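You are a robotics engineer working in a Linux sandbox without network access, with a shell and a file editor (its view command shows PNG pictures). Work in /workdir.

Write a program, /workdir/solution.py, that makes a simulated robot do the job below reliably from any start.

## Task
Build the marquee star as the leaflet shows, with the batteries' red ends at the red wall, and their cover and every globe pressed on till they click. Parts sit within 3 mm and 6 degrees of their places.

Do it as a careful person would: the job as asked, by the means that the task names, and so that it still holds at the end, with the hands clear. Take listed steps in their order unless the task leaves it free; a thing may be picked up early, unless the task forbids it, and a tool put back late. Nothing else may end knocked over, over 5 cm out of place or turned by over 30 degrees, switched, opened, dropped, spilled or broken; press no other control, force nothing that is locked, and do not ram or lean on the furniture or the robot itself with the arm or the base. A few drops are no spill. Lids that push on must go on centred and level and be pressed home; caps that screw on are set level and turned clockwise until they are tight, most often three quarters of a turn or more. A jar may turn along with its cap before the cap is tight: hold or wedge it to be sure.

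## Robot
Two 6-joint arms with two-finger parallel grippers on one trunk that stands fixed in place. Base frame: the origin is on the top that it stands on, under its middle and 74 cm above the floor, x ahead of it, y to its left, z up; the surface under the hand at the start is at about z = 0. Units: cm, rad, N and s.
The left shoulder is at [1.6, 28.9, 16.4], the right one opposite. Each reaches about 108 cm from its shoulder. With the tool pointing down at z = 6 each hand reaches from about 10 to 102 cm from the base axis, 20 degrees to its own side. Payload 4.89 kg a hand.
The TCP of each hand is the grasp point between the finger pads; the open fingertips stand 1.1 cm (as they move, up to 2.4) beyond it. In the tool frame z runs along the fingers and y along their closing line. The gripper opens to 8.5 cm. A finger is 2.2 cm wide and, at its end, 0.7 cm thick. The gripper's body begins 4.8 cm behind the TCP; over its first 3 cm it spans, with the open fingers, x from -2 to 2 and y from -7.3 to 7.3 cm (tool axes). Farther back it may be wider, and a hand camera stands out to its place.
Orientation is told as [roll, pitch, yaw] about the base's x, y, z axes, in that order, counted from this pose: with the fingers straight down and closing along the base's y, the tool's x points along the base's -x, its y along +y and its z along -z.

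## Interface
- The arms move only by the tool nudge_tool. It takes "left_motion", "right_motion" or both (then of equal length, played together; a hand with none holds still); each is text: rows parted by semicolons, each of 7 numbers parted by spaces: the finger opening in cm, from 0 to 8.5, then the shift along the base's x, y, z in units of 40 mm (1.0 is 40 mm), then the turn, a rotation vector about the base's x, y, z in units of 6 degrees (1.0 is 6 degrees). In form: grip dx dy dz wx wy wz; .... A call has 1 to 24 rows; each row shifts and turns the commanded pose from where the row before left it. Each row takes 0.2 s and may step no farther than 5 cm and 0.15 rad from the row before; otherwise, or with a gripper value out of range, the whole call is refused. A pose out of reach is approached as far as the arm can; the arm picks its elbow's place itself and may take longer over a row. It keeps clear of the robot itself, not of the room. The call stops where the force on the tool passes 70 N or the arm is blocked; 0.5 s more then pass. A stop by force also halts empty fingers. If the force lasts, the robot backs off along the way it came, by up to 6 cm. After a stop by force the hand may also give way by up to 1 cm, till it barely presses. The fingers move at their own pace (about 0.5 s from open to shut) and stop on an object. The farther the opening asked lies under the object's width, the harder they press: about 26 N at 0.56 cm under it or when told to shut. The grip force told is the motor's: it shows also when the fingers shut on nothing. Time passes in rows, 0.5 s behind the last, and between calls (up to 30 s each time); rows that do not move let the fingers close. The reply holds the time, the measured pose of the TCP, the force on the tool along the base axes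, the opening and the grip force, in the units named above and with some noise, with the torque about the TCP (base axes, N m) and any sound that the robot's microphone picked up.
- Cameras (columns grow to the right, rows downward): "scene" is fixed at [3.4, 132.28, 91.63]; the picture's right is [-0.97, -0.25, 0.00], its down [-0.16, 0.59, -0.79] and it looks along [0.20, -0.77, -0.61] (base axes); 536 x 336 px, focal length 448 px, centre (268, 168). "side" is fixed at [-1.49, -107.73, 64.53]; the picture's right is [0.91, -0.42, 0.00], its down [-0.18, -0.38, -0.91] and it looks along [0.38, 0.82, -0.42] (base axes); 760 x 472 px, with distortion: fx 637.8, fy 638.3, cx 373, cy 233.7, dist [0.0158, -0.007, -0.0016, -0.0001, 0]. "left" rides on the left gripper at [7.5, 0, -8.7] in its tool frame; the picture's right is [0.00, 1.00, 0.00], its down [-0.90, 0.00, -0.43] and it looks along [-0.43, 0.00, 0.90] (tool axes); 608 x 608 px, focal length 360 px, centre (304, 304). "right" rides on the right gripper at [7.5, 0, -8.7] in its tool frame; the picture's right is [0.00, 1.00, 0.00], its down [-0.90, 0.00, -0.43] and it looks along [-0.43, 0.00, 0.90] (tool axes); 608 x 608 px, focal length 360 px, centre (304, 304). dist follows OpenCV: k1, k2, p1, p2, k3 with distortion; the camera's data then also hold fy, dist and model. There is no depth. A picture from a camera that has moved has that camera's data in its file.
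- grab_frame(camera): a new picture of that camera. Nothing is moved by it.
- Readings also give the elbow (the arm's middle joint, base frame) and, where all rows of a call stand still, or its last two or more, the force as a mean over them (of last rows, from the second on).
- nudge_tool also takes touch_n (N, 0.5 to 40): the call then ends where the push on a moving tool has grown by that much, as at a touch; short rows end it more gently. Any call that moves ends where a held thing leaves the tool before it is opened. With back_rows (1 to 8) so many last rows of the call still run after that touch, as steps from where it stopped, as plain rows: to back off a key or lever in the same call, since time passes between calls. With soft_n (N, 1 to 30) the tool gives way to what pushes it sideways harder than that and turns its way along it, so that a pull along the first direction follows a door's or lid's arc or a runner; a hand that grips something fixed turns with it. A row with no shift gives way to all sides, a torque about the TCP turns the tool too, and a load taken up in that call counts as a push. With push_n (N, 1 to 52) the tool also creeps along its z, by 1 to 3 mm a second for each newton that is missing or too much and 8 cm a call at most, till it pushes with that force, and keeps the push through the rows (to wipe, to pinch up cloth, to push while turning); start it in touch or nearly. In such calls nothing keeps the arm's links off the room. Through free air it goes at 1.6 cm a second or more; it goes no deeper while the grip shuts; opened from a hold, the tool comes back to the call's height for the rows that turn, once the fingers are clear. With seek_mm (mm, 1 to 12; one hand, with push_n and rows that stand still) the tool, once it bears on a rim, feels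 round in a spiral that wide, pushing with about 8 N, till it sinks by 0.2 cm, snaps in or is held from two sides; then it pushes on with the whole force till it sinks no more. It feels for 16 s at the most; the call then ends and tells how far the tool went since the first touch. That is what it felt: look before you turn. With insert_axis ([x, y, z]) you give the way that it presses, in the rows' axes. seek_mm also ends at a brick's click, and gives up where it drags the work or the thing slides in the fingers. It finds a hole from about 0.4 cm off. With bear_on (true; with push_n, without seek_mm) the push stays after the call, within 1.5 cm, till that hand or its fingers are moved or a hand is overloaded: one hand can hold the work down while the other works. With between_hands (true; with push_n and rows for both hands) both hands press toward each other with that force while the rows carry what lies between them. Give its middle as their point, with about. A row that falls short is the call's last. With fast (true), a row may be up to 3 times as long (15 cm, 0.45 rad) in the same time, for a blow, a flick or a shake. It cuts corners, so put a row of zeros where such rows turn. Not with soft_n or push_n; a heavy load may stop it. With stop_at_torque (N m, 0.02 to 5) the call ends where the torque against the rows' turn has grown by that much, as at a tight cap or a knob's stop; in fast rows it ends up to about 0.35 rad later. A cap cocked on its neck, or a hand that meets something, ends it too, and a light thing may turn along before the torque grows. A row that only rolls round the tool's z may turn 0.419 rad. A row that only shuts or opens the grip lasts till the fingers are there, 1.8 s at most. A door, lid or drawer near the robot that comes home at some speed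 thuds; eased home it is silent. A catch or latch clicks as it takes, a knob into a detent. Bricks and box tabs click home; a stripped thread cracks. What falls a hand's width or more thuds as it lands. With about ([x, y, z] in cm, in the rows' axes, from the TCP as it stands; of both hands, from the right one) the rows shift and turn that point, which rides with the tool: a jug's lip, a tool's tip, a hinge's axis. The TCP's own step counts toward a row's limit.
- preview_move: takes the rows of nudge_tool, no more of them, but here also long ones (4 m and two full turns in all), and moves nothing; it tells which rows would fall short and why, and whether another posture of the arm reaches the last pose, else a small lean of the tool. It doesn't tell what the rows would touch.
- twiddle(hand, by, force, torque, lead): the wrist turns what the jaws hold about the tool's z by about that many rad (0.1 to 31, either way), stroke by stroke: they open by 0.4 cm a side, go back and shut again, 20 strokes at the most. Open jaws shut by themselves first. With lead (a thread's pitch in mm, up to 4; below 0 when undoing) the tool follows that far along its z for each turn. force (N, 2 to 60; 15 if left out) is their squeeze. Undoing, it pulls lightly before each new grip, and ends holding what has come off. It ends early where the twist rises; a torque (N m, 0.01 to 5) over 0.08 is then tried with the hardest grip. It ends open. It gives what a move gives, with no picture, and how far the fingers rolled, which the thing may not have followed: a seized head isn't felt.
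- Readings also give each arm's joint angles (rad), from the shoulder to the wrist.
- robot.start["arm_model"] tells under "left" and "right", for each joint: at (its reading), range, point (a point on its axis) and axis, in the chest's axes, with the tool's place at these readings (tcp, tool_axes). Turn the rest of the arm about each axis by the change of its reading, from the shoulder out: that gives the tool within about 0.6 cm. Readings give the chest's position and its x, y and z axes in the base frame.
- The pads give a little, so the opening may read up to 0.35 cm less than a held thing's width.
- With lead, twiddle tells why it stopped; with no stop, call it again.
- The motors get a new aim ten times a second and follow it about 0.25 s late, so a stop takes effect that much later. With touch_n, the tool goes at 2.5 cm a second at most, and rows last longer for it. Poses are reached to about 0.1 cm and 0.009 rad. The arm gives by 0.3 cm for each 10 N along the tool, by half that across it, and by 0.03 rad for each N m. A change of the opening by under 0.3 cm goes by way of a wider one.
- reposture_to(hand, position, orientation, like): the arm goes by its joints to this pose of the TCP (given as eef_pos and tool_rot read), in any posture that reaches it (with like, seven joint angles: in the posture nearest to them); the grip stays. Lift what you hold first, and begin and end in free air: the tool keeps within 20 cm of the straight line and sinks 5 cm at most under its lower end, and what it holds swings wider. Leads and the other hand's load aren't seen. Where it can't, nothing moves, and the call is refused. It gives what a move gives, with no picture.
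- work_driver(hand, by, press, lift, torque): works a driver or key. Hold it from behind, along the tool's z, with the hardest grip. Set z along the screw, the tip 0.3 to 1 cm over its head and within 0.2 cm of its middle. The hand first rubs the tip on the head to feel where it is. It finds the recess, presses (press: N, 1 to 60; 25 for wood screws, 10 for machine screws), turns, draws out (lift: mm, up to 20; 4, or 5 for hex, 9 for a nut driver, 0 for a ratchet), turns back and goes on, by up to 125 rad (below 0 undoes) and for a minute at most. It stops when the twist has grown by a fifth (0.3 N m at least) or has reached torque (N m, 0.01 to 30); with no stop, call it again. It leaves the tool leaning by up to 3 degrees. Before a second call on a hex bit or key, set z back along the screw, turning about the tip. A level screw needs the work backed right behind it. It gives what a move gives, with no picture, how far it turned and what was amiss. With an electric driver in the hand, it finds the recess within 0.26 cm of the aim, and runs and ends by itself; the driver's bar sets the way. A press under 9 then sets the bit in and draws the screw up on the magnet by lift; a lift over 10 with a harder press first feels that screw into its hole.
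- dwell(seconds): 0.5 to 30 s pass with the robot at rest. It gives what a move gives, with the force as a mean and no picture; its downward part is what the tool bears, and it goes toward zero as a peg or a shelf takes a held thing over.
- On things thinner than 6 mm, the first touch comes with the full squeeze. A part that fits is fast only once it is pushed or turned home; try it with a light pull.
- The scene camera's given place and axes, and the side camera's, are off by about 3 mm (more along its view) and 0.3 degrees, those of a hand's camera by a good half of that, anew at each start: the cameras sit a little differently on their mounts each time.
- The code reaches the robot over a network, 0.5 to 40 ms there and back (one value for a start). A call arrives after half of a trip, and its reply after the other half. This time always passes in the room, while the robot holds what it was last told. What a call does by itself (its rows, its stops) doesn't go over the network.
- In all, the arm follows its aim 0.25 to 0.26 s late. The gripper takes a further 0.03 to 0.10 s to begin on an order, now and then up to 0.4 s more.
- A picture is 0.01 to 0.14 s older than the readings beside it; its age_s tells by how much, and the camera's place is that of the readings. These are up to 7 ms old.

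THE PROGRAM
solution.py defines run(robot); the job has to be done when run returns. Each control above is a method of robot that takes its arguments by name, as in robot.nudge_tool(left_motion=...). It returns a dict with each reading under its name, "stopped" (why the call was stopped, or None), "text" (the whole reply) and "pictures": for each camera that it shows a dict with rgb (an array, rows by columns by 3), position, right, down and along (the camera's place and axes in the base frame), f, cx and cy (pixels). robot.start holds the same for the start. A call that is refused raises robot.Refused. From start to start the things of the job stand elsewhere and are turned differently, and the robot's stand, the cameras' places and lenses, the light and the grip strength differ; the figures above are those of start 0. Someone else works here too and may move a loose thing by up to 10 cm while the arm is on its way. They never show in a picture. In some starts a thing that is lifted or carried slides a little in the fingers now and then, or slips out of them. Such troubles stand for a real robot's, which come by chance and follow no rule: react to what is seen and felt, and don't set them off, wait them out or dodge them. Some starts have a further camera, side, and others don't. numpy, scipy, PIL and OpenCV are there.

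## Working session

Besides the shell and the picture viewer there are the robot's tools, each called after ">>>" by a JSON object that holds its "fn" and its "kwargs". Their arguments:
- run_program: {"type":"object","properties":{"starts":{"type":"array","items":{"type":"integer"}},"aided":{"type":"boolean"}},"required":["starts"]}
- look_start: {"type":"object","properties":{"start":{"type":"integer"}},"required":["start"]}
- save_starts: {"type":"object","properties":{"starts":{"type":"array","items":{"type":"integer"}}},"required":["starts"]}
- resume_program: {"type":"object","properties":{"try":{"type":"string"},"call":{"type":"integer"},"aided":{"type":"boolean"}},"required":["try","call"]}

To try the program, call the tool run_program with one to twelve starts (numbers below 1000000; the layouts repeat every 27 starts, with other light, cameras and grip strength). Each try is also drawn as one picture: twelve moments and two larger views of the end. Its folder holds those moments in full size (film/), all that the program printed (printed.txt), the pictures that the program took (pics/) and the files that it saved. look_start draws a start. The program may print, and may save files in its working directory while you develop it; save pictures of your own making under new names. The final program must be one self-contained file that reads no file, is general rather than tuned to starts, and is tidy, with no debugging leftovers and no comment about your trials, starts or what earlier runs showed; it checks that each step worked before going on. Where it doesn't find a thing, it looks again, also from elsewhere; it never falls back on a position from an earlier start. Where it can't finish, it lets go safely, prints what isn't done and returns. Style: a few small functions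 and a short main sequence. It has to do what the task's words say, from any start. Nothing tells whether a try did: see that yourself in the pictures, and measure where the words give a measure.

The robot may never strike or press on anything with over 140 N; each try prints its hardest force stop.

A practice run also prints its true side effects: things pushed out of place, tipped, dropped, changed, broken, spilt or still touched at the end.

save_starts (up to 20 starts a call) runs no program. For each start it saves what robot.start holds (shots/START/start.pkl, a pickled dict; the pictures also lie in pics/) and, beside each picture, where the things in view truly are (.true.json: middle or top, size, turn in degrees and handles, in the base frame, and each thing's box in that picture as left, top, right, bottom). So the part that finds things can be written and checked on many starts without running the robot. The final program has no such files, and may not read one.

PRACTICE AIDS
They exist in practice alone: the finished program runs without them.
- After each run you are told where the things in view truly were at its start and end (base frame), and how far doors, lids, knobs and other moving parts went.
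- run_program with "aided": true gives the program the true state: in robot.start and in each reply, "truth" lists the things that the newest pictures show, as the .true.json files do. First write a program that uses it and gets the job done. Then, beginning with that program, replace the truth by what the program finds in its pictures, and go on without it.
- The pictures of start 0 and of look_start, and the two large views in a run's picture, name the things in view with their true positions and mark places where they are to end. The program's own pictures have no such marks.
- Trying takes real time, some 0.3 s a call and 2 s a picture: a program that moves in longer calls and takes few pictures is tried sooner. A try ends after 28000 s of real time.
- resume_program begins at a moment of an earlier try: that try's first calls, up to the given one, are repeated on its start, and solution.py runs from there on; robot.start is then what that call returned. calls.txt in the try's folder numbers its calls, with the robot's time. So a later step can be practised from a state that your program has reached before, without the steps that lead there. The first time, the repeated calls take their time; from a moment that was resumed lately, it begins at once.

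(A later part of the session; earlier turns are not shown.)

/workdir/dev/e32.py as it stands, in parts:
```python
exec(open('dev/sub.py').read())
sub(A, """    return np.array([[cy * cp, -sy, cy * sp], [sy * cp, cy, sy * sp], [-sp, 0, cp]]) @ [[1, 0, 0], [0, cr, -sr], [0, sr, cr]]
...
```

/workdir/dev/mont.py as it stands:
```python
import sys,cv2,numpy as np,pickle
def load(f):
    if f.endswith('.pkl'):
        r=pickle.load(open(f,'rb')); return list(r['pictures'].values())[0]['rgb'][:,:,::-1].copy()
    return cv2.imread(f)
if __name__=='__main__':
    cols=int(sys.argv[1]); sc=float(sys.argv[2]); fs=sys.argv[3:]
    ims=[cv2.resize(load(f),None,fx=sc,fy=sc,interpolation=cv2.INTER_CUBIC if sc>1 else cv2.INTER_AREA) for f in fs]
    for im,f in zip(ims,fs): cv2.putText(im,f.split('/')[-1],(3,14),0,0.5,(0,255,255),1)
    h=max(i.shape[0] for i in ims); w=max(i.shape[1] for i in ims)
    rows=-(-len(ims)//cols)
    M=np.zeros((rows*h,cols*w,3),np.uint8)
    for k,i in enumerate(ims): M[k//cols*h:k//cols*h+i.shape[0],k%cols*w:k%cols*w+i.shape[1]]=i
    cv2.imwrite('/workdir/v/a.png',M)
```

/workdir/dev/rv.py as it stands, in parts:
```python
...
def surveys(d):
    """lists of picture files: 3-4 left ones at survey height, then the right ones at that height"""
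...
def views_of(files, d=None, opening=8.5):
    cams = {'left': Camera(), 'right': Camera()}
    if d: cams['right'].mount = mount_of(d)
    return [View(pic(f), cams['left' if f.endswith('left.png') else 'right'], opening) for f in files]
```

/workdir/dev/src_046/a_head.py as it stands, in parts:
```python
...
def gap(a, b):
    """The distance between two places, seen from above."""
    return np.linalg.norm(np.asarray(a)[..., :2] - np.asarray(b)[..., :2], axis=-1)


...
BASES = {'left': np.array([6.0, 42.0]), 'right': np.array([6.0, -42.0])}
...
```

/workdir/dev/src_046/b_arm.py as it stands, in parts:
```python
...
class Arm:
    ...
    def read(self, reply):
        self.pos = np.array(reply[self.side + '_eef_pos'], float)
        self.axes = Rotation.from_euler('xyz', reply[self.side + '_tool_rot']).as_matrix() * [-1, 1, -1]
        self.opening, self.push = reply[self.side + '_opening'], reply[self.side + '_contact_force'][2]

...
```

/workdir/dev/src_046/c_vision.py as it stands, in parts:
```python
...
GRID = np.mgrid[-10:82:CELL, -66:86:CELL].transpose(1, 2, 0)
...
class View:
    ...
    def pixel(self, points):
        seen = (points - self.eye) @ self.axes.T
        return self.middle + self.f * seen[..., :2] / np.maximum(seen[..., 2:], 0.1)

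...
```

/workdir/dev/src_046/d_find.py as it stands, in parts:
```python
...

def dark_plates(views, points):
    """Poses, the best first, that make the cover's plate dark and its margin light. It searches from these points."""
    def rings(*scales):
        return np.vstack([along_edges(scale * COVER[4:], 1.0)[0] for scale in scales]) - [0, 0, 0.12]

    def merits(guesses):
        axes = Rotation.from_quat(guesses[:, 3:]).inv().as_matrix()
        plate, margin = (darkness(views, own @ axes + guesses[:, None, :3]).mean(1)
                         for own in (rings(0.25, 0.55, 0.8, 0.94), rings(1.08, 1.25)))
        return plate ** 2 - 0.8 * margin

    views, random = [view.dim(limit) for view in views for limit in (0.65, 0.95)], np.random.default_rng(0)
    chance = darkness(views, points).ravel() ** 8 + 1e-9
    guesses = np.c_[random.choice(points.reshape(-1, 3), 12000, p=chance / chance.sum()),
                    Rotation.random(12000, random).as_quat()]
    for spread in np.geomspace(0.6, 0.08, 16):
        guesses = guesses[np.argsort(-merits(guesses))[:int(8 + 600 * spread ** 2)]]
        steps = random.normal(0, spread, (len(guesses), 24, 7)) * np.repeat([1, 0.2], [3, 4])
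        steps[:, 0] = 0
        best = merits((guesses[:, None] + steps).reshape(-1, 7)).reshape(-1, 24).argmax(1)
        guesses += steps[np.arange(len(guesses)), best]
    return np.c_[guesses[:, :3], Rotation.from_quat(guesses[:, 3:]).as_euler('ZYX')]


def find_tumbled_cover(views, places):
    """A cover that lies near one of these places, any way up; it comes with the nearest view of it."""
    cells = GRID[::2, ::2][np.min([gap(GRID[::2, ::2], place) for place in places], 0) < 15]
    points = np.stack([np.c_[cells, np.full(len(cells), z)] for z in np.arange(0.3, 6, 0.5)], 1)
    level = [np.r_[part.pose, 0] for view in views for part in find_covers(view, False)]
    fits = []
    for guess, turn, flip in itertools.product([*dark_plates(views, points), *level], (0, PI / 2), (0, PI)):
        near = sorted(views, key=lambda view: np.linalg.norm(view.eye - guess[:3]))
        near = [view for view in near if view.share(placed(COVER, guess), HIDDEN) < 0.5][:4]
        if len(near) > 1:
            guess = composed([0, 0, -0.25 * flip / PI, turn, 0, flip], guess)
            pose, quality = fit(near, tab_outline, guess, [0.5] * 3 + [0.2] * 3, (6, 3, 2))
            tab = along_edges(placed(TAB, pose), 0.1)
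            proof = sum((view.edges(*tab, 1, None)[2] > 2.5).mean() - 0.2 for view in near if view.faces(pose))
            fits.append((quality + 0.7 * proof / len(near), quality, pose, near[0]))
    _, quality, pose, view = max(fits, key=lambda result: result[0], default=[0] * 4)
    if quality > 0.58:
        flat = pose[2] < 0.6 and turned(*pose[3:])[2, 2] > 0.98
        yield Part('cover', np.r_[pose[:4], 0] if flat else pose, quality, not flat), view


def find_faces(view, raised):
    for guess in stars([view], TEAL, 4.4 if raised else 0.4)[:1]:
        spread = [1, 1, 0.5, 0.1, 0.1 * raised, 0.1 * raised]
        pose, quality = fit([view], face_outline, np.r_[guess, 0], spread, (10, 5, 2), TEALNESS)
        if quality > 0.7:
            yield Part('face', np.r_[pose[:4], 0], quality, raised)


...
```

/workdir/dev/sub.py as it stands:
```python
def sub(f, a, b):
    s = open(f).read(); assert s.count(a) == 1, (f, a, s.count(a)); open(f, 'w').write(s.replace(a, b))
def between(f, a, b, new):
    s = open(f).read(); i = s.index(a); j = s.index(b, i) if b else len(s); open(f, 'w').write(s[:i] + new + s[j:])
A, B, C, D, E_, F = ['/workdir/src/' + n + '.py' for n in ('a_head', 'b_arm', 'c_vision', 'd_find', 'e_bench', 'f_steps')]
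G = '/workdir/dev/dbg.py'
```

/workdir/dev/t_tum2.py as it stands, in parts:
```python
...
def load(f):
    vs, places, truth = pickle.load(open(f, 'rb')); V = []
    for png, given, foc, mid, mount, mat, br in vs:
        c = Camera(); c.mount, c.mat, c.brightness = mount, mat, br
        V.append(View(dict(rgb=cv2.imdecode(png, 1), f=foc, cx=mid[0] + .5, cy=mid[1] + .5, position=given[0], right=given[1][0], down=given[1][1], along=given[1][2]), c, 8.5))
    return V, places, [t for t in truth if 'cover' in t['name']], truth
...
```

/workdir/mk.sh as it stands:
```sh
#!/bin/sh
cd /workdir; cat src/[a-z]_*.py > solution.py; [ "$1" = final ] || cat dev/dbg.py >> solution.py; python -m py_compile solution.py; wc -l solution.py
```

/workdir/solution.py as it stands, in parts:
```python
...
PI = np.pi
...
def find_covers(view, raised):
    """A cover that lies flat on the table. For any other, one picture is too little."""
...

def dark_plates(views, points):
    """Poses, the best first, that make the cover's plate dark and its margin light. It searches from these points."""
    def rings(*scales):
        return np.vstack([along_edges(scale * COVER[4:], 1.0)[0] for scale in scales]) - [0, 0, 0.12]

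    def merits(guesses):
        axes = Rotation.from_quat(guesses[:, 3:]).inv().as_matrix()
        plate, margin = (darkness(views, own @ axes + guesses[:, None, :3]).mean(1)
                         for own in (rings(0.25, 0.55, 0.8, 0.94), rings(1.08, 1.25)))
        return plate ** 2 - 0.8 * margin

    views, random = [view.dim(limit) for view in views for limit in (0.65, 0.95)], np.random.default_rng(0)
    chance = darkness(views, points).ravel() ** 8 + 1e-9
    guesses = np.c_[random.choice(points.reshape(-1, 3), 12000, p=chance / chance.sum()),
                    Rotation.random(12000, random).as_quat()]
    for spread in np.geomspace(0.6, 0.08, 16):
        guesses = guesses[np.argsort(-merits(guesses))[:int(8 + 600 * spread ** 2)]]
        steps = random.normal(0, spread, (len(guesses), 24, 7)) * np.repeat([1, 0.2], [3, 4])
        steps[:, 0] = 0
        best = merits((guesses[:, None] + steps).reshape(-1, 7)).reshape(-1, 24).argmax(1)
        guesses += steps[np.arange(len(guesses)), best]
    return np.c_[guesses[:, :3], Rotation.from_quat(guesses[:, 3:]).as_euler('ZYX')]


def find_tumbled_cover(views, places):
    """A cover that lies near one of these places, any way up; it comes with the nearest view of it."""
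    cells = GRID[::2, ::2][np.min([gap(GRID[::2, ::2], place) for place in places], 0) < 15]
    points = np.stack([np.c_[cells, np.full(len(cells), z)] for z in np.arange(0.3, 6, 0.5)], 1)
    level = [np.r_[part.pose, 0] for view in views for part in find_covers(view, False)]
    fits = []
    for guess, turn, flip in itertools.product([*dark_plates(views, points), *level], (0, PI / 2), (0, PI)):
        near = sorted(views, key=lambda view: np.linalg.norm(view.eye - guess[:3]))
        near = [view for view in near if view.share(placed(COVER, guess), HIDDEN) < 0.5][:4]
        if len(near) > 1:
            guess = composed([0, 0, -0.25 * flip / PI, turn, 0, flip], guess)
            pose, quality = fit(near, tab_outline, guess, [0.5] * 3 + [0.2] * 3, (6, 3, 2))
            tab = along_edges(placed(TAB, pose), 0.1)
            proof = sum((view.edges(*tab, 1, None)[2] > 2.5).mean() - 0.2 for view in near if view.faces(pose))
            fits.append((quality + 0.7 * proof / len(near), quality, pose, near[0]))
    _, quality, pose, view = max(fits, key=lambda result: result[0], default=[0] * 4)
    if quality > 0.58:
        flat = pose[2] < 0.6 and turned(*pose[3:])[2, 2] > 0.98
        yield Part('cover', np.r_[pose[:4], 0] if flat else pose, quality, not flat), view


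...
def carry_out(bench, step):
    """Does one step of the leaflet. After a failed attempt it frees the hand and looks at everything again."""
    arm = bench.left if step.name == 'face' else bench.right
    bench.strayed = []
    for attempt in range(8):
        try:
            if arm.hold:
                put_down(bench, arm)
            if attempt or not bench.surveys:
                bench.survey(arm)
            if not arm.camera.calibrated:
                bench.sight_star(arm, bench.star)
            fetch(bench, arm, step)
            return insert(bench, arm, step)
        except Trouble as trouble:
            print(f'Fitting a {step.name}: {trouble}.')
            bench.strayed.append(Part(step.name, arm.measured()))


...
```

View /workdir/v/a.png

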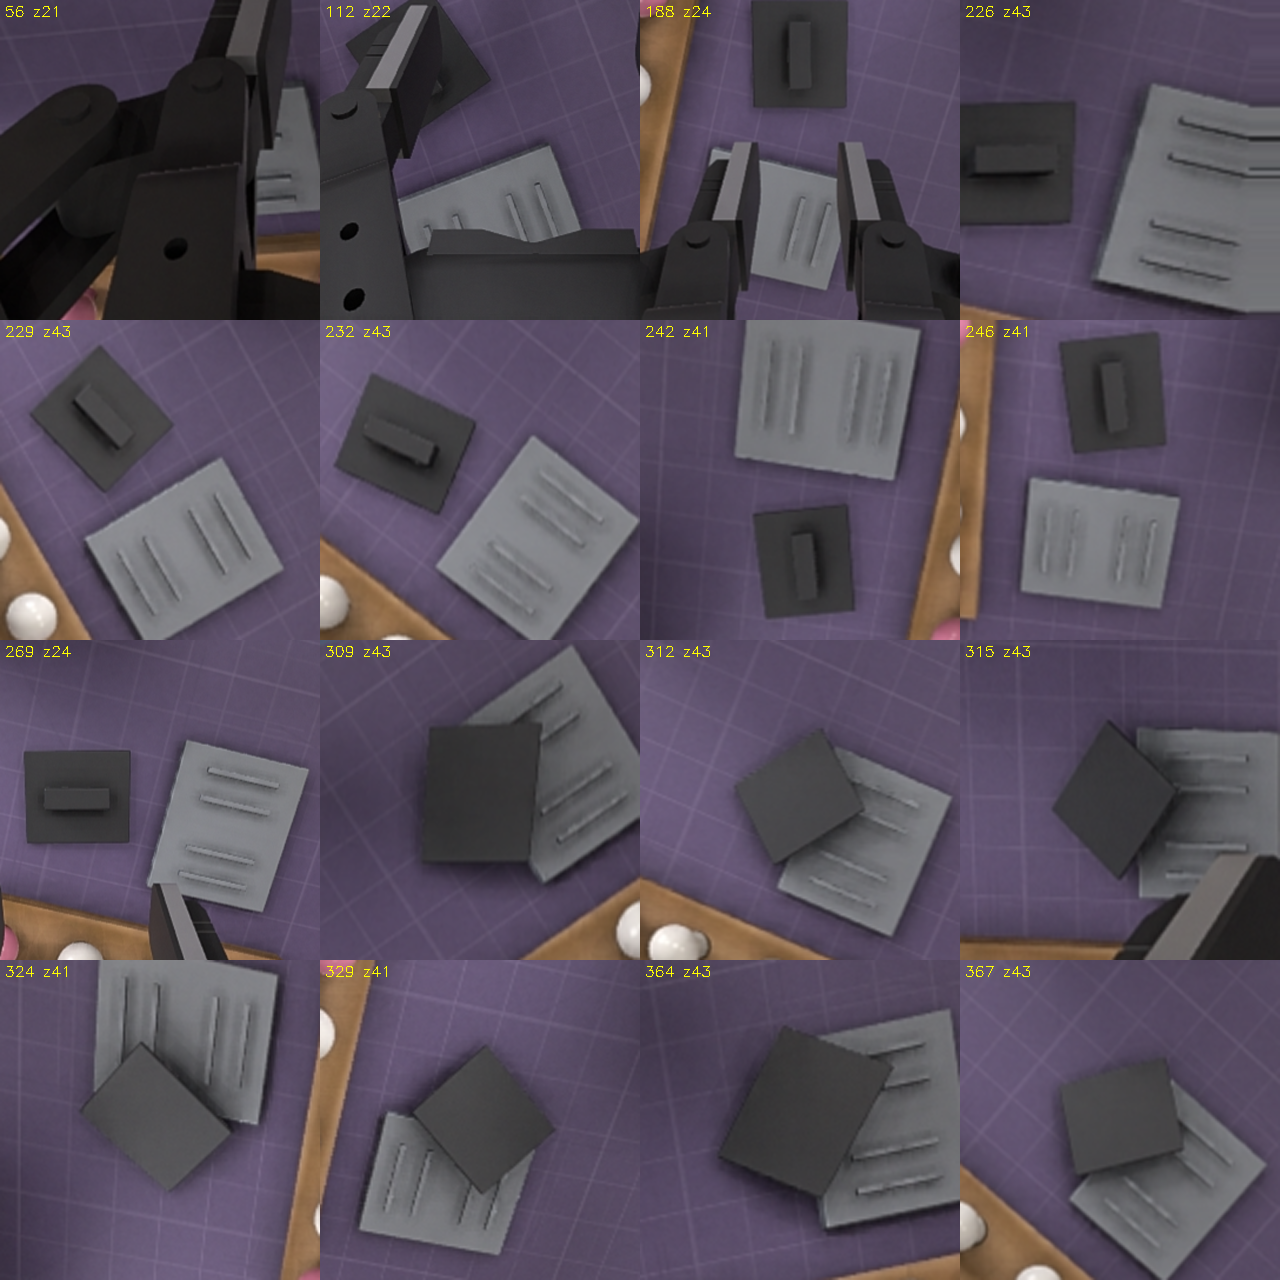

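```bash
cd /workdir && cat > dev/q2.py <<'E'
exec(open('dev/rv.py').read())
import time
d='runs/046_start243004'
def _d(p): return np.r_[p[:3], np.degrees(p[3:])]
for s in surveys(d)[2:4]:
    V=views_of(s,d)
    for f,v in zip(s,V):
        p=v.pixel(np.array([22.3,-22.1,1.2]))
        if 0<p[0]<608 and 0<p[1]<608:
            x,y=np.int32(p); print(f[-14:], 'bright',v.brightness,'cover',v.rgb[y,x], v.rgb[y,x].sum()/v.brightness, v.colour[y,x], v.camera.mat)
    places=[np.array([23.24,-26.17,13,0,0,0]),np.array([32.2,-23.4,13,0,0,0])]
    cells = GRID[::2, ::2][np.min([gap(GRID[::2, ::2], place) for place in places], 0) < 15]
    points = np.stack([np.c_[cells, np.full(len(cells), z)] for z in np.arange(0.3, 6, 0.5)], 1)
    for g in dark_plates(V,points): print(_d(g))
    print([(_d(p.pose),p.quality) for p,v in find_tumbled_cover(V,places)])
E
python dev/q2.py
```

```text
/309_right.png bright 264.0 cover [53. 51. 53.] 0.594697 2 [ 0.22 -0.07]
/312_right.png bright 272.0 cover [74. 73. 76.] 0.81985295 2 [ 0.22 -0.07]
/315_right.png bright 238.0 cover [56. 54. 57.] 0.70168066 2 [ 0.22 -0.07]
/321_right.png bright 270.0 cover [ 99.  98. 102.] 1.1074075 2 [ 0.22 -0.07]
/324_right.png bright 279.0 cover [83. 82. 85.] 0.89605737 2 [ 0.22 -0.07]
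/329_right.png bright 270.0 cover [69. 68. 69.] 0.76296294 2 [ 0.22 -0.07]
[  11.1   -37.06    2.44  -24.35  -56.42 -104.76]
[ 11.45 -37.14   3.08 129.74 -46.81  96.47]
[ 11.28 -37.67   2.57 134.75 -31.09 -77.56]
[  11.37  -36.84    3.19  -21.45  -53.73 -105.19]
[ 11.18 -37.19   3.18 173.12  64.35 109.16]
[ 10.97 -37.31   3.3  149.38 -55.19 -91.97]
[  10.81  -37.43    2.67   -3.53  -58.37 -106.71]
[ 11.89 -37.28   3.66 143.53  54.11  97.21]
[ 10.78 -37.09   2.68 152.43 -31.83 102.08]
[ 11.46 -37.19   3.7  -37.36 -45.07  87.33]
[ 11.32 -37.26   3.26 -39.11  59.39 -88.72]
[]
/364_right.png bright 268.0 cover [58. 57. 58.] 0.6455224 2 [ 0.22 -0.06]
/367_right.png bright 263.0 cover [72. 71. 73.] 0.82129276 2 [ 0.22 -0.06]
/370_right.png bright 275.0 cover [69. 68. 71.] 0.75636363 2 [ 0.22 -0.06]
/379_right.png bright 258.0 cover [112. 112. 117.] 1.3217055 2 [ 0.22 -0.06]
[   8.98  -35.74    5.8  -126.    -11.37  -50.27]
[  9.79 -34.78   5.62 -80.28  48.32 -69.67]
[ 10.41 -34.98   6.87  33.77 -56.9  -21.65]
[ 11.42 -35.48   6.56  24.07 -53.13 155.54]
[ 11.49 -35.6    6.49   4.72 -45.15 174.32]
[   9.28  -35.09    5.15 -107.4    47.25   82.82]
[   9.87  -34.5     6.94 -123.13   38.5   -80.95]
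[   9.05  -34.98    5.24 -120.29   45.1    59.24]
[  9.55 -35.14   5.42  82.95 -46.6   75.78]
[  9.73 -35.43   5.51 -89.89  49.14 -63.75]
[  9.56 -35.28   4.66 -99.81  49.53 -99.  ]
[]
```

```bash
cd /workdir && cat > dev/q3.py <<'E'
exec(open('dev/rv.py').read())
import time
d='runs/046_start243004'
def _d(p): return np.r_[p[:3], np.degrees(p[3:])]
src=open('src/d_find.py').read()
dp=src[src.index('def dark_plates'):src.index('def find_faces')]
dp=dp.replace('(0.65, 0.95)','LIM').replace("< 15]\n","< 15]\n    cells = cells[gap(cells, BASES['right']) > EXC]\n")
exec(dp)
for s in surveys(d)[2:8]:
    V=views_of(s,d)
    places=[np.array([23.24,-26.17,13,0,0,0]),np.array([32.2,-23.4,13,0,0,0])]+[np.array([35.1,6.4,13,0,0,0])]*(s!=surveys(d)[2])
    for LIM,EXC in (((0.65,0.95),13),((0.95,1.25),13),((0.95,1.25),0)):
        t=time.time(); print(s[0][-12:],LIM,EXC,[(_d(p.pose),round(p.quality,2)) for p,v in find_tumbled_cover(V,places)], '%.1f'%(time.time()-t))
E
python dev/q3.py; cat dev/h_face.py; ls runs/*/tum_*.pkl | wc -l
```

```text
290_left.png (0.65, 0.95) 13 [(array([  22.2 ,  -22.15,    1.46,  143.91,   -8.43, -197.94]), np.float64(0.87))] 10.1
290_left.png (0.95, 1.25) 13 [(array([  22.2 ,  -22.15,    1.46,  -36.08,    8.44, -162.05]), np.float64(0.88))] 9.9
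290_left.png (0.95, 1.25) 0 [(array([ 22.2 , -22.15,   1.46, 143.91,  -8.44, 162.07]), np.float64(0.88))] 9.3
346_left.png (0.65, 0.95) 13 [] 10.1
346_left.png (0.95, 1.25) 13 [(array([  22.19,  -22.15,    1.39,  144.07,  -10.62, -197.5 ]), np.float64(0.84))] 10.9
346_left.png (0.95, 1.25) 0 [(array([  22.19,  -22.15,    1.39,  144.02,  -10.75, -197.5 ]), np.float64(0.84))] 11.2
401_left.png (0.65, 0.95) 13 [] 11.5
401_left.png (0.95, 1.25) 13 [] 9.9
401_left.png (0.95, 1.25) 0 [] 9.7
456_left.png (0.65, 0.95) 13 [] 10.0
456_left.png (0.95, 1.25) 13 [(array([ 22.22, -22.15,   1.41, -35.85,  10.76, 197.37]), np.float64(0.86))] 10.8
456_left.png (0.95, 1.25) 0 [(array([  22.22,  -22.15,    1.41,  144.15,  -10.77, -197.37]), np.float64(0.86))] 10.5
510_left.png (0.65, 0.95) 13 [] 10.2
510_left.png (0.95, 1.25) 13 [(array([  22.2 ,  -22.15,    1.38,  144.14,  -10.6 , -197.49]), np.float64(0.85))] 10.3
510_left.png (0.95, 1.25) 0 [(array([  22.2 ,  -22.15,    1.38,  144.15,  -10.56, -197.48]), np.float64(0.85))] 10.5
565_left.png (0.65, 0.95) 13 [] 11.5
565_left.png (0.95, 1.25) 13 [] 11.6
565_left.png (0.95, 1.25) 0 [] 11.1

# ---- harness: regrip the face on the worst spots beside the easel
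def _test(robot):
    bench = Bench(robot); arm, step = bench.left, STEPS[3]
    bench.survey(arm); bench.sight_star(arm, bench.star)
    usual = bench.free_spots
    def worst(arm, radius):
        spots = GRID[::4, ::4].reshape(-1, 2)
        room = ndimage.distance_transform_edt(bench.free)[::4, ::4].ravel() * CELL + 1.5
        room = np.minimum(room, KDTree(np.vstack([bench.leaflet.solid(), *bench.solids()])[:, :2]).query(spots)[0])
        ok = spots[(abs(gap(spots, arm.base) - 48) < 14) & (spots[:, 0] > 15) & (room > radius + 1)]
        x, y = bench.leaflet.own(ok); print(len(ok), 'spots', end='; ')
        return [ok[np.argmax(x - 0.5 * y)]]
    for spots in (usual, worst):
        bench.free_spots = spots
        for attempt in range(3):
            try:
                if attempt: bench.survey(arm)
                pick(bench, arm, step)
                bench.travel(arm, arm.station(*bench.star[:2], z=arm.hold.carry))
                put_down(bench, arm); print(bench.loose[-1].pose[:2], end='; '); break
            except Trouble as t:
                print(t); bench.strayed.append(Part('face', arm.measured()))
    bench.free_spots = usual
    carry_out(bench, step); stand_clear(bench)
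_run = _test
93
```

```bash
cd /workdir && cat > dev/q4.py <<'E'
exec(open('dev/rv.py').read())
import time
d='runs/046_start243004'
def _d(p): return np.r_[p[:3], np.degrees(p[3:])]
src=open('src/d_find.py').read()
dp=src[src.index('def dark_plates'):src.index('def find_faces')]
dp=dp.replace('(0.65, 0.95)','LIM').replace("    level = [np.r_[part","    print(dark_plates(views, points)[::4,:3].ravel())\n    level = [np.r_[part")
exec(dp)
for s in surveys(d)[4:5]:
    V=views_of(s,d)
    for f,v in zip(s,V):
        p=v.pixel(np.array([22.3,-22.1,1.2])); q=v.pixel(np.array([23.5,-17,0.5]))
        if 0<p[0]<608 and 0<p[1]<608:
            x,y=np.int32(p); X,Y=np.int32(q).clip(0,607); print(f[-14:], 'cover', v.rgb[y,x].sum()/v.brightness, v.colour[y,x], 'tray', v.rgb[Y,X].sum()/v.brightness)
    places=[np.array([23.24,-26.17,13,0,0,0]),np.array([32.2,-23.4,13,0,0,0])]+[np.array([35.1,6.4,13,0,0,0])]
    for LIM in ((0.95,1.25),(1.15,1.4),(1.3,)):
        t=time.time(); print(s[0][-12:],LIM,[(_d(p.pose),round(p.quality,2)) for p,v in find_tumbled_cover(V,places)], '%.1f'%(time.time()-t))
E
python dev/q4.py
```

```text
/419_right.png cover 0.7303371 2 tray 1.2097378
/422_right.png cover 0.8226415 2 tray 1.2716981
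/425_right.png cover 0.82481754 2 tray 1.29927
/428_right.png cover 1.388664 2 tray 1.4251012
/434_right.png cover 1.3292683 2 tray 1.406504
/439_right.png cover 1.2238806 2 tray 1.4440298
[ 22.94 -20.52   0.66  22.93 -20.39   0.28  23.2  -20.49   0.43]
401_left.png (0.95, 1.25) [] 15.3
[26.53 12.44  3.66 27.99 11.29  4.46 26.42 12.39  2.53]
401_left.png (1.15, 1.4) [] 14.6
[27.47  1.78  3.46 27.75  2.16  3.76 27.87 11.31  3.46]
401_left.png (1.3,) [] 10.1
```

```bash
cd /workdir && cat > dev/e1.py <<'E'
exec(open('dev/sub.py').read())
sub(D, '''def dark_plates(views, points):
    """Poses, the best first, that make the cover's plate dark and its margin light. It searches from these points."""''',
'''def dark_plates(views, points, limits):
    """Poses near these points, the best first, in which the cover is darker than the limits and its margin is not."""''')
sub(D, 'for limit in (0.65, 0.95)], np.random', 'for limit in limits], np.random')
sub(D, '''    """A cover that lies near one of these places, any way up; it comes with the nearest view of it."""''',
'''    """A cover that lies any way up near one of these poses, or in the last; it comes with the nearest view of it."""''')
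sub(D, '''    level = [np.r_[part.pose, 0] for view in views for part in find_covers(view, False)]
    fits = []
    for guess, turn, flip in itertools.product([*dark_plates(views, points), *level], (0, PI / 2), (0, PI)):''',
'''    guesses = [*dark_plates(views, points, (0.65, 0.95)), *dark_plates(views, points, (0.95, 1.25)),
               *[np.r_[part.pose, 0] for view in views for part in find_covers(view, False)], np.r_[places[-1], 0][:6]]
    fits = []
    for guess, turn, flip in itertools.product(guesses, (0, PI / 2), (0, PI)):''')
sub(F, 'for attempt in range(8):', 'for attempt in range(12):')
E
cp -r src dev/src_before_047; python dev/e1.py && ./mk.sh final && awk 'length>120' solution.py
ls runs/0{39,40}*/tum_*.pkl > /tmp/all.txt; wc -l /tmp/all.txt
export OMP_NUM_THREADS=1 OPENBLAS_NUM_THREADS=1
(python -u dev/t_tum2.py $(awk 'NR%2==0' /tmp/all.txt) > /tmp/r1.txt 2>&1 &) ; (python -u dev/t_tum2.py $(awk 'NR%2==1' /tmp/all.txt) > /tmp/r2.txt 2>&1 &)
awk '/STEP 2 /,/STEP 3 /' runs/046_start378008/trace.txt | grep -vE "loose|leaflet|touch_n': 6" | cut -c1-200
```

```text
1315 solution.py
93 /tmp/all.txt
 122  188 STEP 2 cover real 249
 127  188   choose grip a cover cost 3.75 [ 12.5  -21.15   2.94  -3.15  15.     0.  ] clear 8.48 [ 12.12 -21.13   0.24  -3.15   0.  ] q1.00 RELAY lean [15.  0.] w1.17 rest 0.3
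 134  193   choose grip a cover cost 2.87 [ 12.46 -21.14   3.05  -3.23  15.     0.  ] clear 8.57 [ 12.08 -21.12   0.35  -3.23   0.  ] q1.00 RELAY lean [15.  0.] w1.17 rest 0.3
 137  203    nudge r {'touch_n': 3} [ 12.37 -21.19   2.84] F [-1.  -0.3  1.4] op 2.36 stopped in row 12 (right hand): the force on the tool changed by as mu 
 139  204    shut 1.19 [ 12.35 -21.19   2.95]
 141  207   choose put the cover down cost 0.52 [ 53.38 -26.     3.    -0.    15.     0.  ] clear 6.14 [ 53.  -26.    0.3   0.    0. ] q1.00 RELAY lean [15.  0.] w1.17 rest 0.3
 144  218    nudge r {'touch_n': 2} [ 53.28 -26.11   2.96] F [-0.2 -0.4  0.9] op 1.19 stopped in row 14 (right hand): the force on the tool changed by as mu 
 147  221   choose grip a cover cost 0.04 [ 53.  -26.    2.8   0.    0.    0. ] clear 5.42 [ 53.  -26.    0.3   0.    0. ] q1.00 ready
 150  223   choose grip a cover cost 0.05 [ 53.02 -26.16   2.76   0.1    0.     0.  ] clear 5.48 [ 53.02 -26.16   0.26   0.1    0.  ] q0.99 ready
 153  232    nudge r {'touch_n': 3} [ 52.98 -26.2    2.65] F [0.7 0.6 0.2] op 2.38 stopped in row 11 (right hand): the force on the tool changed by as mu 
 155  234    shut 1.2 [ 52.88 -26.17   2.72]
 158  239    nudge r {} [38.96 -4.34  8.72] F [ 0.7 -0.1 -1. ] op 0.0 stopped in row 15 (right hand): the held thing left the tool; the comm 
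 158  239 TROUBLE the cover left the fingers
 210  329   rim 3 [30.83 21.38  4.72 68.06  0.  ] moved [0.08 0.13 2.06] q0.99 [ 0.06  0.16  0.1  -0.27  0.11  0.23]
 211  329   choose grip a cover cost 0.18 [38.92 -7.16  3.58 47.75 -5.86  5.99] clear 1.64 [  38.72   -6.97    0.9  -131.     -6.08   -5.99] q0.89 RELAY lean [-12.   0.] w1.17 rest 0.3
 224  378   choose grip a cover cost 0.28 [ 38.91  -6.75   3.46 -40.43  -5.18  -6.7 ] clear 1.67 [  38.69   -6.96    0.88 -131.04   -6.67   -6.79] q0.91 RELAY lean [-12.   0.] w3.40 rest 0.3
 228  401    nudge r {'touch_n': 3} [38.96 -6.73  3.19] F [ 0.3 -0.4  0.5] op 4.6 stopped in row 13 (right hand): the force on the tool changed by as mu 
 230  403    shut 3.59 [38.87 -6.7   3.49]
 231  406    nudge r {} [38.87 -6.1  13.  ] F [-0.1  0.3  0.6] op 0.0 stopped in row 8 (right hand): the held thing left the tool; the comma 
 231  406 TROUBLE the cover left the fingers
 282  491   rim 3 [30.82 21.36  4.72 68.07  0.  ] moved [0.07 0.11 2.07] q0.99 [ 0.06  0.16  0.1  -0.27  0.11  0.23]
 283  491   choose grip a cover cost 2.16 [ 41.95  -3.92   2.33 129.46  48.24   0.93] clear 0.71 [  43.6    -5.99    0.93 -141.24   -0.62  180.24] q0.98 RELAY lean [-56.   0.] w5.90 rest 2.6
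 296  538   choose grip a cover cost 2.16 [ 41.93  -3.92   2.24 129.12  48.27   0.68] clear 0.64 [  43.58   -5.99    0.84 -141.38   -0.45  180.27] q0.91 RELAY lean [-56.   0.] w5.90 rest 2.6
 299  557    nudge r {'touch_n': 3} [42.25 -4.3   1.88] F [-0.2  0.5 -0.2] op 7.11 stopped in row 12 (right hand): the force on the tool changed by as mu 
 301  559    shut 5.89 [42.2  -4.3   2.25]
 303  562   choose put the cover down cost 0.73 [ 58.38 -11.91   4.8   72.   -56.     0.  ] clear 3.65 [ 59.   -10.     2.58  72.     0.  ] q1.00 RELAY lean [-56.   0.] w5.90 rest 2.6
 307  578    nudge r {'touch_n': 2} [ 58.36 -11.97   4.37] F [-0.5  1.1  1.2] op 5.89 stopped in row 19 (right hand): the force on the tool changed by as mu 
 310  581   choose grip a cover cost 0.21 [ 59.   -10.     5.08  72.     0.     0.  ] clear 4.10 [ 59.   -10.     2.58  72.     0.  ] q1.00 ready
 313  586   choose grip a cover cost 0.11 [ 58.3  -12.52   2.74 -17.21   0.     0.  ] clear 5.96 [ 58.3  -12.52   0.24 162.79   0.  ] q1.00 ready
 316  598    nudge r {'touch_n': 3} [ 58.33 -12.66   2.64] F [ 0.2 -0.4  0. ] op 2.36 stopped in row 10 (right hand): the force on the tool changed by as mu 
 318  600    shut 1.16 [ 58.33 -12.67   2.77]
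 324  609   held [ 0.12 -0.    2.55] change [ 0.12 -0.    0.05] turn 0.03 q0.97/1 pitch -0.4
 324  609   rim 1 [ 30.82  21.37   4.72 356.07   0.  ] moved [-0.01  0.01 -0.  ] q0.98
 325  609   seat [30.82 21.49  5.3  86.05  0.    0.  ]
 326  611 TROUBLE the cover left the fingers
 379  703   rim 3 [30.83 21.37  4.72 68.07  0.  ] moved [ 0.08 -0.13 -0.93] q0.99 [ 0.06  0.16  0.1  -0.27  0.11  0.23]
 380  703   choose grip a cover cost 0.20 [30.28 21.05  5.21  6.07 -1.32  0.39] clear 0.52 [ 30.33  21.07   2.81 -83.92   0.39   1.32] q0.80 RELAY lean [-0.  0.] w3.40 rest 0.2
 392  743   choose grip a cover cost 0.16 [30.28 21.08  5.17  6.07 -0.7   0.  ] clear 0.54 [ 30.31  21.08   2.77 -83.93   0.     0.7 ] q0.81 RELAY lean [-0.  0.] w3.40 rest 0.2
 396  764    nudge r {'touch_n': 3} [30.14 21.2   4.87] F [0.3 0.1 1.2] op 4.66 stopped in row 13 (right hand): the force on the tool changed by as mu 
 398  766    shut 3.6 [30.15 21.21  5.14]
 400  767   choose put the cover down cost 0.60 [ 59.   -10.     2.65  24.     0.     0.  ] clear 3.54 [ 59.   -10.     0.25  24.     0.  ] q1.00 RELAY lean [-0.  0.] w3.40 rest 0.2
 403  779    nudge r {'touch_n': 2} [58.95 -9.87  2.71] F [0.7 0.4 1. ] op 3.6 stopped in row 14 (right hand): the force on the tool changed by as mu 
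 406  782   choose grip a cover cost 0.01 [ 59.   -10.     2.75  24.     0.     0.  ] clear 3.54 [ 59.   -10.     0.25  24.     0.  ] q1.00 ready
 409  783   choose grip a cover cost 0.15 [ 59.12  -9.88   2.7  -66.08   0.     0.  ] clear 1.42 [ 59.12  -9.88   0.2  113.92   0.  ] q1.00 ready
 412  796    nudge r {'touch_n': 3} [59.04 -9.78  2.64] F [-0.1  0.2  0.8] op 2.38 stopped in row 11 (right hand): the force on the tool changed by as mu 
 414  798    shut 1.19 [59.04 -9.78  2.74]
 418  806    nudge r {} [36.91 17.46  8.67] F [ 0.5 -0.1  0.1] op 0.0 stopped in row 4 (right hand): the held thing left the tool; the comma 
 418  806 TROUBLE the cover left the fingers
 471  900   rim 3 [30.84 21.36  4.72 68.1   0.  ] moved [ 0.09 -0.39 -0.9 ] q0.99 [ 0.06  0.16  0.1  -0.27  0.11  0.23]
 472  900   choose grip a cover cost 5.50 [ 41.6   14.05   2.91 112.56 -45.     0.  ] clear 0.60 [41.13 15.18  0.4  22.56  0.  ] q0.67 RELAY lean [-45.   0.] w3.40 rest 0.3
 476  934   choose grip a cover cost 5.01 [ 41.49  14.21   2.76 113.06 -45.     0.  ] clear 0.42 [41.02 15.33  0.24 23.06  0.  ] q0.94 RELAY lean [-45.   0.] w3.40 rest 0.3
 480  944    nudge r {'touch_n': 3} [41.44 14.32  2.53] F [ 0.1 -0.6  0.3] op 4.64 stopped in row 11 (right hand): the force on the tool changed by as mu 
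 482  946    shut 3.59 [41.45 14.3   2.81]
 484  949   choose put the cover down cost 0.71 [ 58.5  -11.11   2.82  66.   -45.     0.  ] clear 3.14 [ 59.  -10.    0.3 336.    0. ] q1.00 RELAY lean [-45.   0.] w3.40 rest 0.3
 485  952    nudge r {} [39.28 -0.07 14.83] F [ 0.4  0.  -0.5] op 0.0 stopped in row 12 (right hand): the held thing left the tool; the comm 
 485  952 TROUBLE the cover left the fingers
 537 1043   rim 3 [30.83 21.37  4.72 68.1   0.  ] moved [ 0.08 -0.38 -0.9 ] q0.98 [ 0.06  0.16  0.1  -0.27  0.11  0.23]
 538 1043   choose grip a cover cost 0.06 [ 38.12 -13.13   3.59   4.34   0.46   1.6 ] clear 2.51 [  37.83  -13.08    0.91 -175.32  -12.46   -1.64] q0.94 RELAY lean [-12.   0.] w1.17 rest 0.3
 550 1092   choose grip a cover cost 0.35 [ 38.32 -13.1    3.23  94.37  -1.17  12.42] clear 1.09 [  37.8   -13.09    0.88 -175.37  -12.41   -1.2 ] q0.91 RELAY lean [-0.  0.] w3.40 rest 0.2
 553 1109    nudge r {'touch_n': 3} [ 38.34 -13.14   2.99] F [-0.4 -0.7  0.9] op 4.61 stopped in row 12 (right hand): the force on the tool changed by as mu 
 555 1112    shut 3.61 [ 38.33 -13.16   3.16]
 557 1114   choose put the cover down cost 0.42 [ 45.   -27.     2.65   0.     0.     0.  ] clear 4.57 [ 45.   -27.     0.25   0.     0.  ] q1.00 RELAY lean [-0.  0.] w3.40 rest 0.2
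 560 1125    nudge r {'touch_n': 2} [ 45.08 -27.08   2.61] F [-0.7 -0.4  0.4] op 3.61 stopped in row 14 (right hand): the force on the tool changed by as mu 
 563 1128   choose grip a cover cost 0.00 [ 45.   -27.     2.75   0.     0.     0.  ] clear 4.66 [ 45.   -27.     0.25   0.     0.  ] q1.00 ready
 566 1129   choose grip a cover cost 0.16 [ 45.22 -27.14   2.74  89.3    0.     0.  ] clear 6.58 [ 45.22 -27.14   0.24  89.3    0.  ] q1.00 ready
 569 1142    nudge r {'touch_n': 3} [ 45.23 -27.17   2.65] F [-0.2 -0.3  0.5] op 2.37 stopped in row 10 (right hand): the force on the tool changed by as mu 
 571 1143    shut 1.19 [ 45.25 -27.17   2.75]
 576 1151   held [-0.12  0.02  2.48] change [-0.12  0.02 -0.02] turn 0.40 q0.89/15 pitch 0.4
 576 1151   rim 1 [ 30.81  21.36   4.72 356.09   0.  ] moved [-0.01 -0.01 -0.01] q0.89
 577 1151   seat [30.82 21.24  5.23 85.69  0.    0.  ]
 597 1176   lower True -0.03,-0.01,-0.1 z1.69/-1 | +0.08,-0.03,-0.1 z1.51/-0 | +0.06,-0.03,-0.1 z1.44/-0 | +0.06,-0.03,-0.1 z1.44/-0 | -0.04,+0.01,-0.1 z1.18/-0 | -0.01,+0.01,-0.1 z1.11/-0 | -0.05,-0.
 597 1176   pressed True off [-0.02  0.05 -0.04] yaw -0.20
 600 1180 STEP 3 face real 1450
```

```bash
cd /workdir && for r in 041 042 046; do echo "== $r"; cat runs/${r}_*/printed.txt | sort | uniq -c | sort -rn; done; echo 043; cat runs/043_*/printed.txt | sort | uniq -c | sort -rn; for d in runs/04[1236]_*; do n=$(grep -c "left the fingers" $d/printed.txt); c=$(grep -c "cover left the fingers" $d/printed.txt); [ $n -gt 0 ] && echo -n "${d#runs/}:$n($c) "; done; echo; ls runs/046_start216010/film; python dev/mont.py 2 1.2 $(ls runs/046_start216010/film/* | sed -n '1p;$p')
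```

```text
== 041
     12 The star is built.
      3 Fitting a battery: the fingers missed the battery.
      1 Fitting a cover: the fingers missed the cover.
== 042
     12 The star is built.
      3 Fitting a battery: the fingers missed the battery.
      3 Fitting a battery: the battery left the fingers.
      1 Fitting a white globe: the white globe left the fingers.
      1 Fitting a white globe: the white globe does not go home.
      1 Fitting a white globe: the fingers missed the white globe.
      1 Fitting a pink globe: the pink globe does not go home.
      1 Fitting a cover: the cover left the fingers.
== 046
     11 The star is built.
      7 Fitting a cover: the cover left the fingers.
      6 Fitting a cover: there is no way to grip a cover.
      1 Not fitted: cover, face, white globe, white globe, white globe, white globe, white globe, pink globe, pink globe, pink globe, pink globe, pink globe.
      1 Fitting a white globe: the fingers missed the white globe.
      1 Fitting a pink globe: the pink globe does not go home.
      1 Fitting a pink globe: the fingers missed the pink globe.
      1 Fitting a battery: the battery does not go home.
043
     12 The star is built.
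      3 Fitting a cover: the cover left the fingers.
      2 Fitting a face: the face left the fingers.
      2 Fitting a battery: the battery left the fingers.
      1 Fitting a face: the fingers missed the face.
      1 Fitting a battery: the right hand was stopped on its way.
      1 Fitting a battery: the fingers missed the battery.
042_start423:1(1) 042_start424:3(0) 042_start428:1(0) 043_start270015:4(3) 043_start540021:2(0) 043_start810019:1(0) 046_start243004:2(2) 046_start378008:5(5) 
00_0s.png
01_47s.png
02_96s.png
03_119s.png
04_172s.png
05_240s.png
06_345s.png
07_478s.png
08_664s.png
09_779s.png
10_913s.png
11_1041s.png
```

View /workdir/v/a.png

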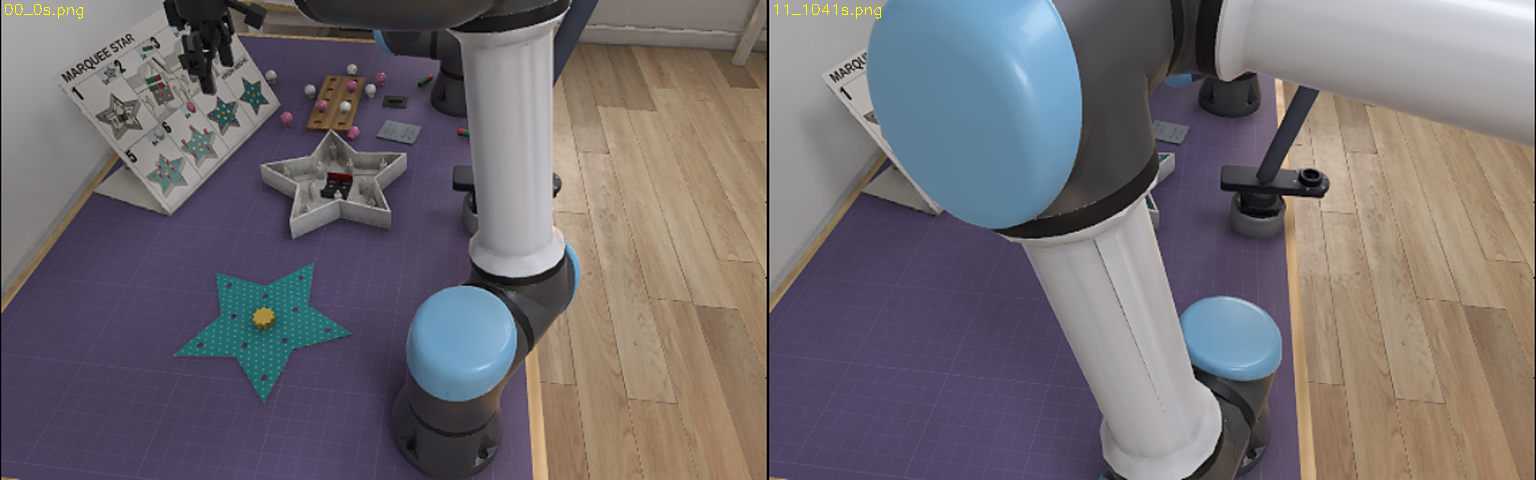

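```bash
cd /workdir && for i in $(seq 110); do pgrep -f t_tum2.py >/dev/null || break; sleep 5; done; cat /tmp/r1.txt /tmp/r2.txt | wc -l; grep -hE "BAD|NONE|Error" /tmp/r1.txt /tmp/r2.txt
```

```text
93
040_start305/tum_0314.pkl 3 [37.0, 10.5, 2.6] 63 NONE 7.3s
040_start305/tum_0418.pkl 15 [37.0, 10.5, 2.6] 63 NONE 18.2s
040_start307/tum_0552.pkl 3 [23.4, -17.1, 0.5] 180 NONE 6.1s
039_start301/tum_0289.pkl 3 [49.1, -0.2, 0.5] 180 NONE 3.2s
040_start307/tum_0412.pkl 3 [23.4, -17.1, 0.5] 180 NONE 5.4s
040_start307/tum_0576.pkl 3 [23.4, -17.1, 0.5] 180 NONE 2.7s
```

```bash
cd /workdir && grep -h -E "040_start307|039_start301/tum_02" /tmp/r1.txt /tmp/r2.txt | sort; python dev/t_tum2.py runs/040_start307/tum_0552.pkl runs/040_start307/tum_0412.pkl runs/040_start307/tum_0576.pkl runs/039_start301/tum_0289.pkl; python - <<'E'
import pickle, numpy as np
np.set_printoptions(precision=1, suppress=True)
for f in ['040_start307/tum_0552','040_start307/tum_0412','040_start307/tum_0576','039_start301/tum_0289']:
    print(f,[p[:3] for p in pickle.load(open('/workdir/runs/'+f+'.pkl','rb'))[1]])
E
```

```text
039_start301/tum_0242.pkl 15 [33.9, 5.4, 3.0] 1 err 0.09 tilt -1 q0.82  21.2s
039_start301/tum_0254.pkl 3 [33.9, 5.4, 3.0] 1 err 0.10 tilt -0 q0.83  6.2s
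039_start301/tum_0289.pkl 3 [49.1, -0.2, 0.5] 180 NONE 3.2s
040_start307/tum_0219.pkl 3 [30.5, -11.5, 2.3] 25 err 0.10 tilt +1 q0.72  6.9s
040_start307/tum_0231.pkl 3 [30.5, -11.5, 2.3] 25 err 0.14 tilt +1 q0.72  9.0s
040_start307/tum_0269.pkl 3 [25.3, -7.7, 2.7] 35 err 0.07 tilt +1 q0.84  6.3s
040_start307/tum_0281.pkl 3 [25.3, -7.7, 2.7] 35 err 0.09 tilt +1 q0.86  7.3s
040_start307/tum_0318.pkl 3 [34.6, -11.2, 5.2] 2 err 0.08 tilt +2 q0.81  6.4s
040_start307/tum_0330.pkl 3 [34.6, -11.2, 5.2] 2 err 0.03 tilt +1 q0.82  6.9s
040_start307/tum_0365.pkl 3 [24.5, -10.6, 4.6] 26 err 0.09 tilt +1 q0.82  6.0s
040_start307/tum_0377.pkl 3 [24.5, -10.6, 4.6] 26 err 0.10 tilt +2 q0.84  6.0s
040_start307/tum_0412.pkl 3 [23.4, -17.1, 0.5] 180 NONE 5.4s
040_start307/tum_0476.pkl 15 [23.4, -17.1, 0.5] 180 err 0.15 tilt -4 q0.92  18.2s
040_start307/tum_0540.pkl 15 [23.4, -17.1, 0.5] 180 err 0.13 tilt -6 q0.91  17.8s
040_start307/tum_0552.pkl 3 [23.4, -17.1, 0.5] 180 NONE 6.1s
040_start307/tum_0576.pkl 3 [23.4, -17.1, 0.5] 180 NONE 2.7s
040_start307/tum_0552.pkl 3 [23.4, -17.1, 0.5] 180 NONE 6.7s
040_start307/tum_0412.pkl 3 [23.4, -17.1, 0.5] 180 NONE 29.8s
040_start307/tum_0576.pkl 3 [23.4, -17.1, 0.5] 180 NONE 3.6s
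039_start301/tum_0289.pkl 3 [49.1, -0.2, 0.5] 180 NONE 3.2s
040_start307/tum_0552 [array([26.5, -8.8,  8.6]), array([ 23.6, -17. ,   3.6]), array([ 23.5, -17. ,   3.5]), array([29.6, -4.4,  2.1])]
040_start307/tum_0412 [array([26.5, -8.8,  8.6])]
040_start307/tum_0576 [array([26.5, -8.8,  8.6]), array([ 23.6, -17. ,   3.6]), array([ 23.5, -17. ,   3.5]), array([29.6, -4.4,  2.1]), array([19. , 16. ,  2.4])]
039_start301/tum_0289 [array([43.5,  6.5, 12. ])]
```

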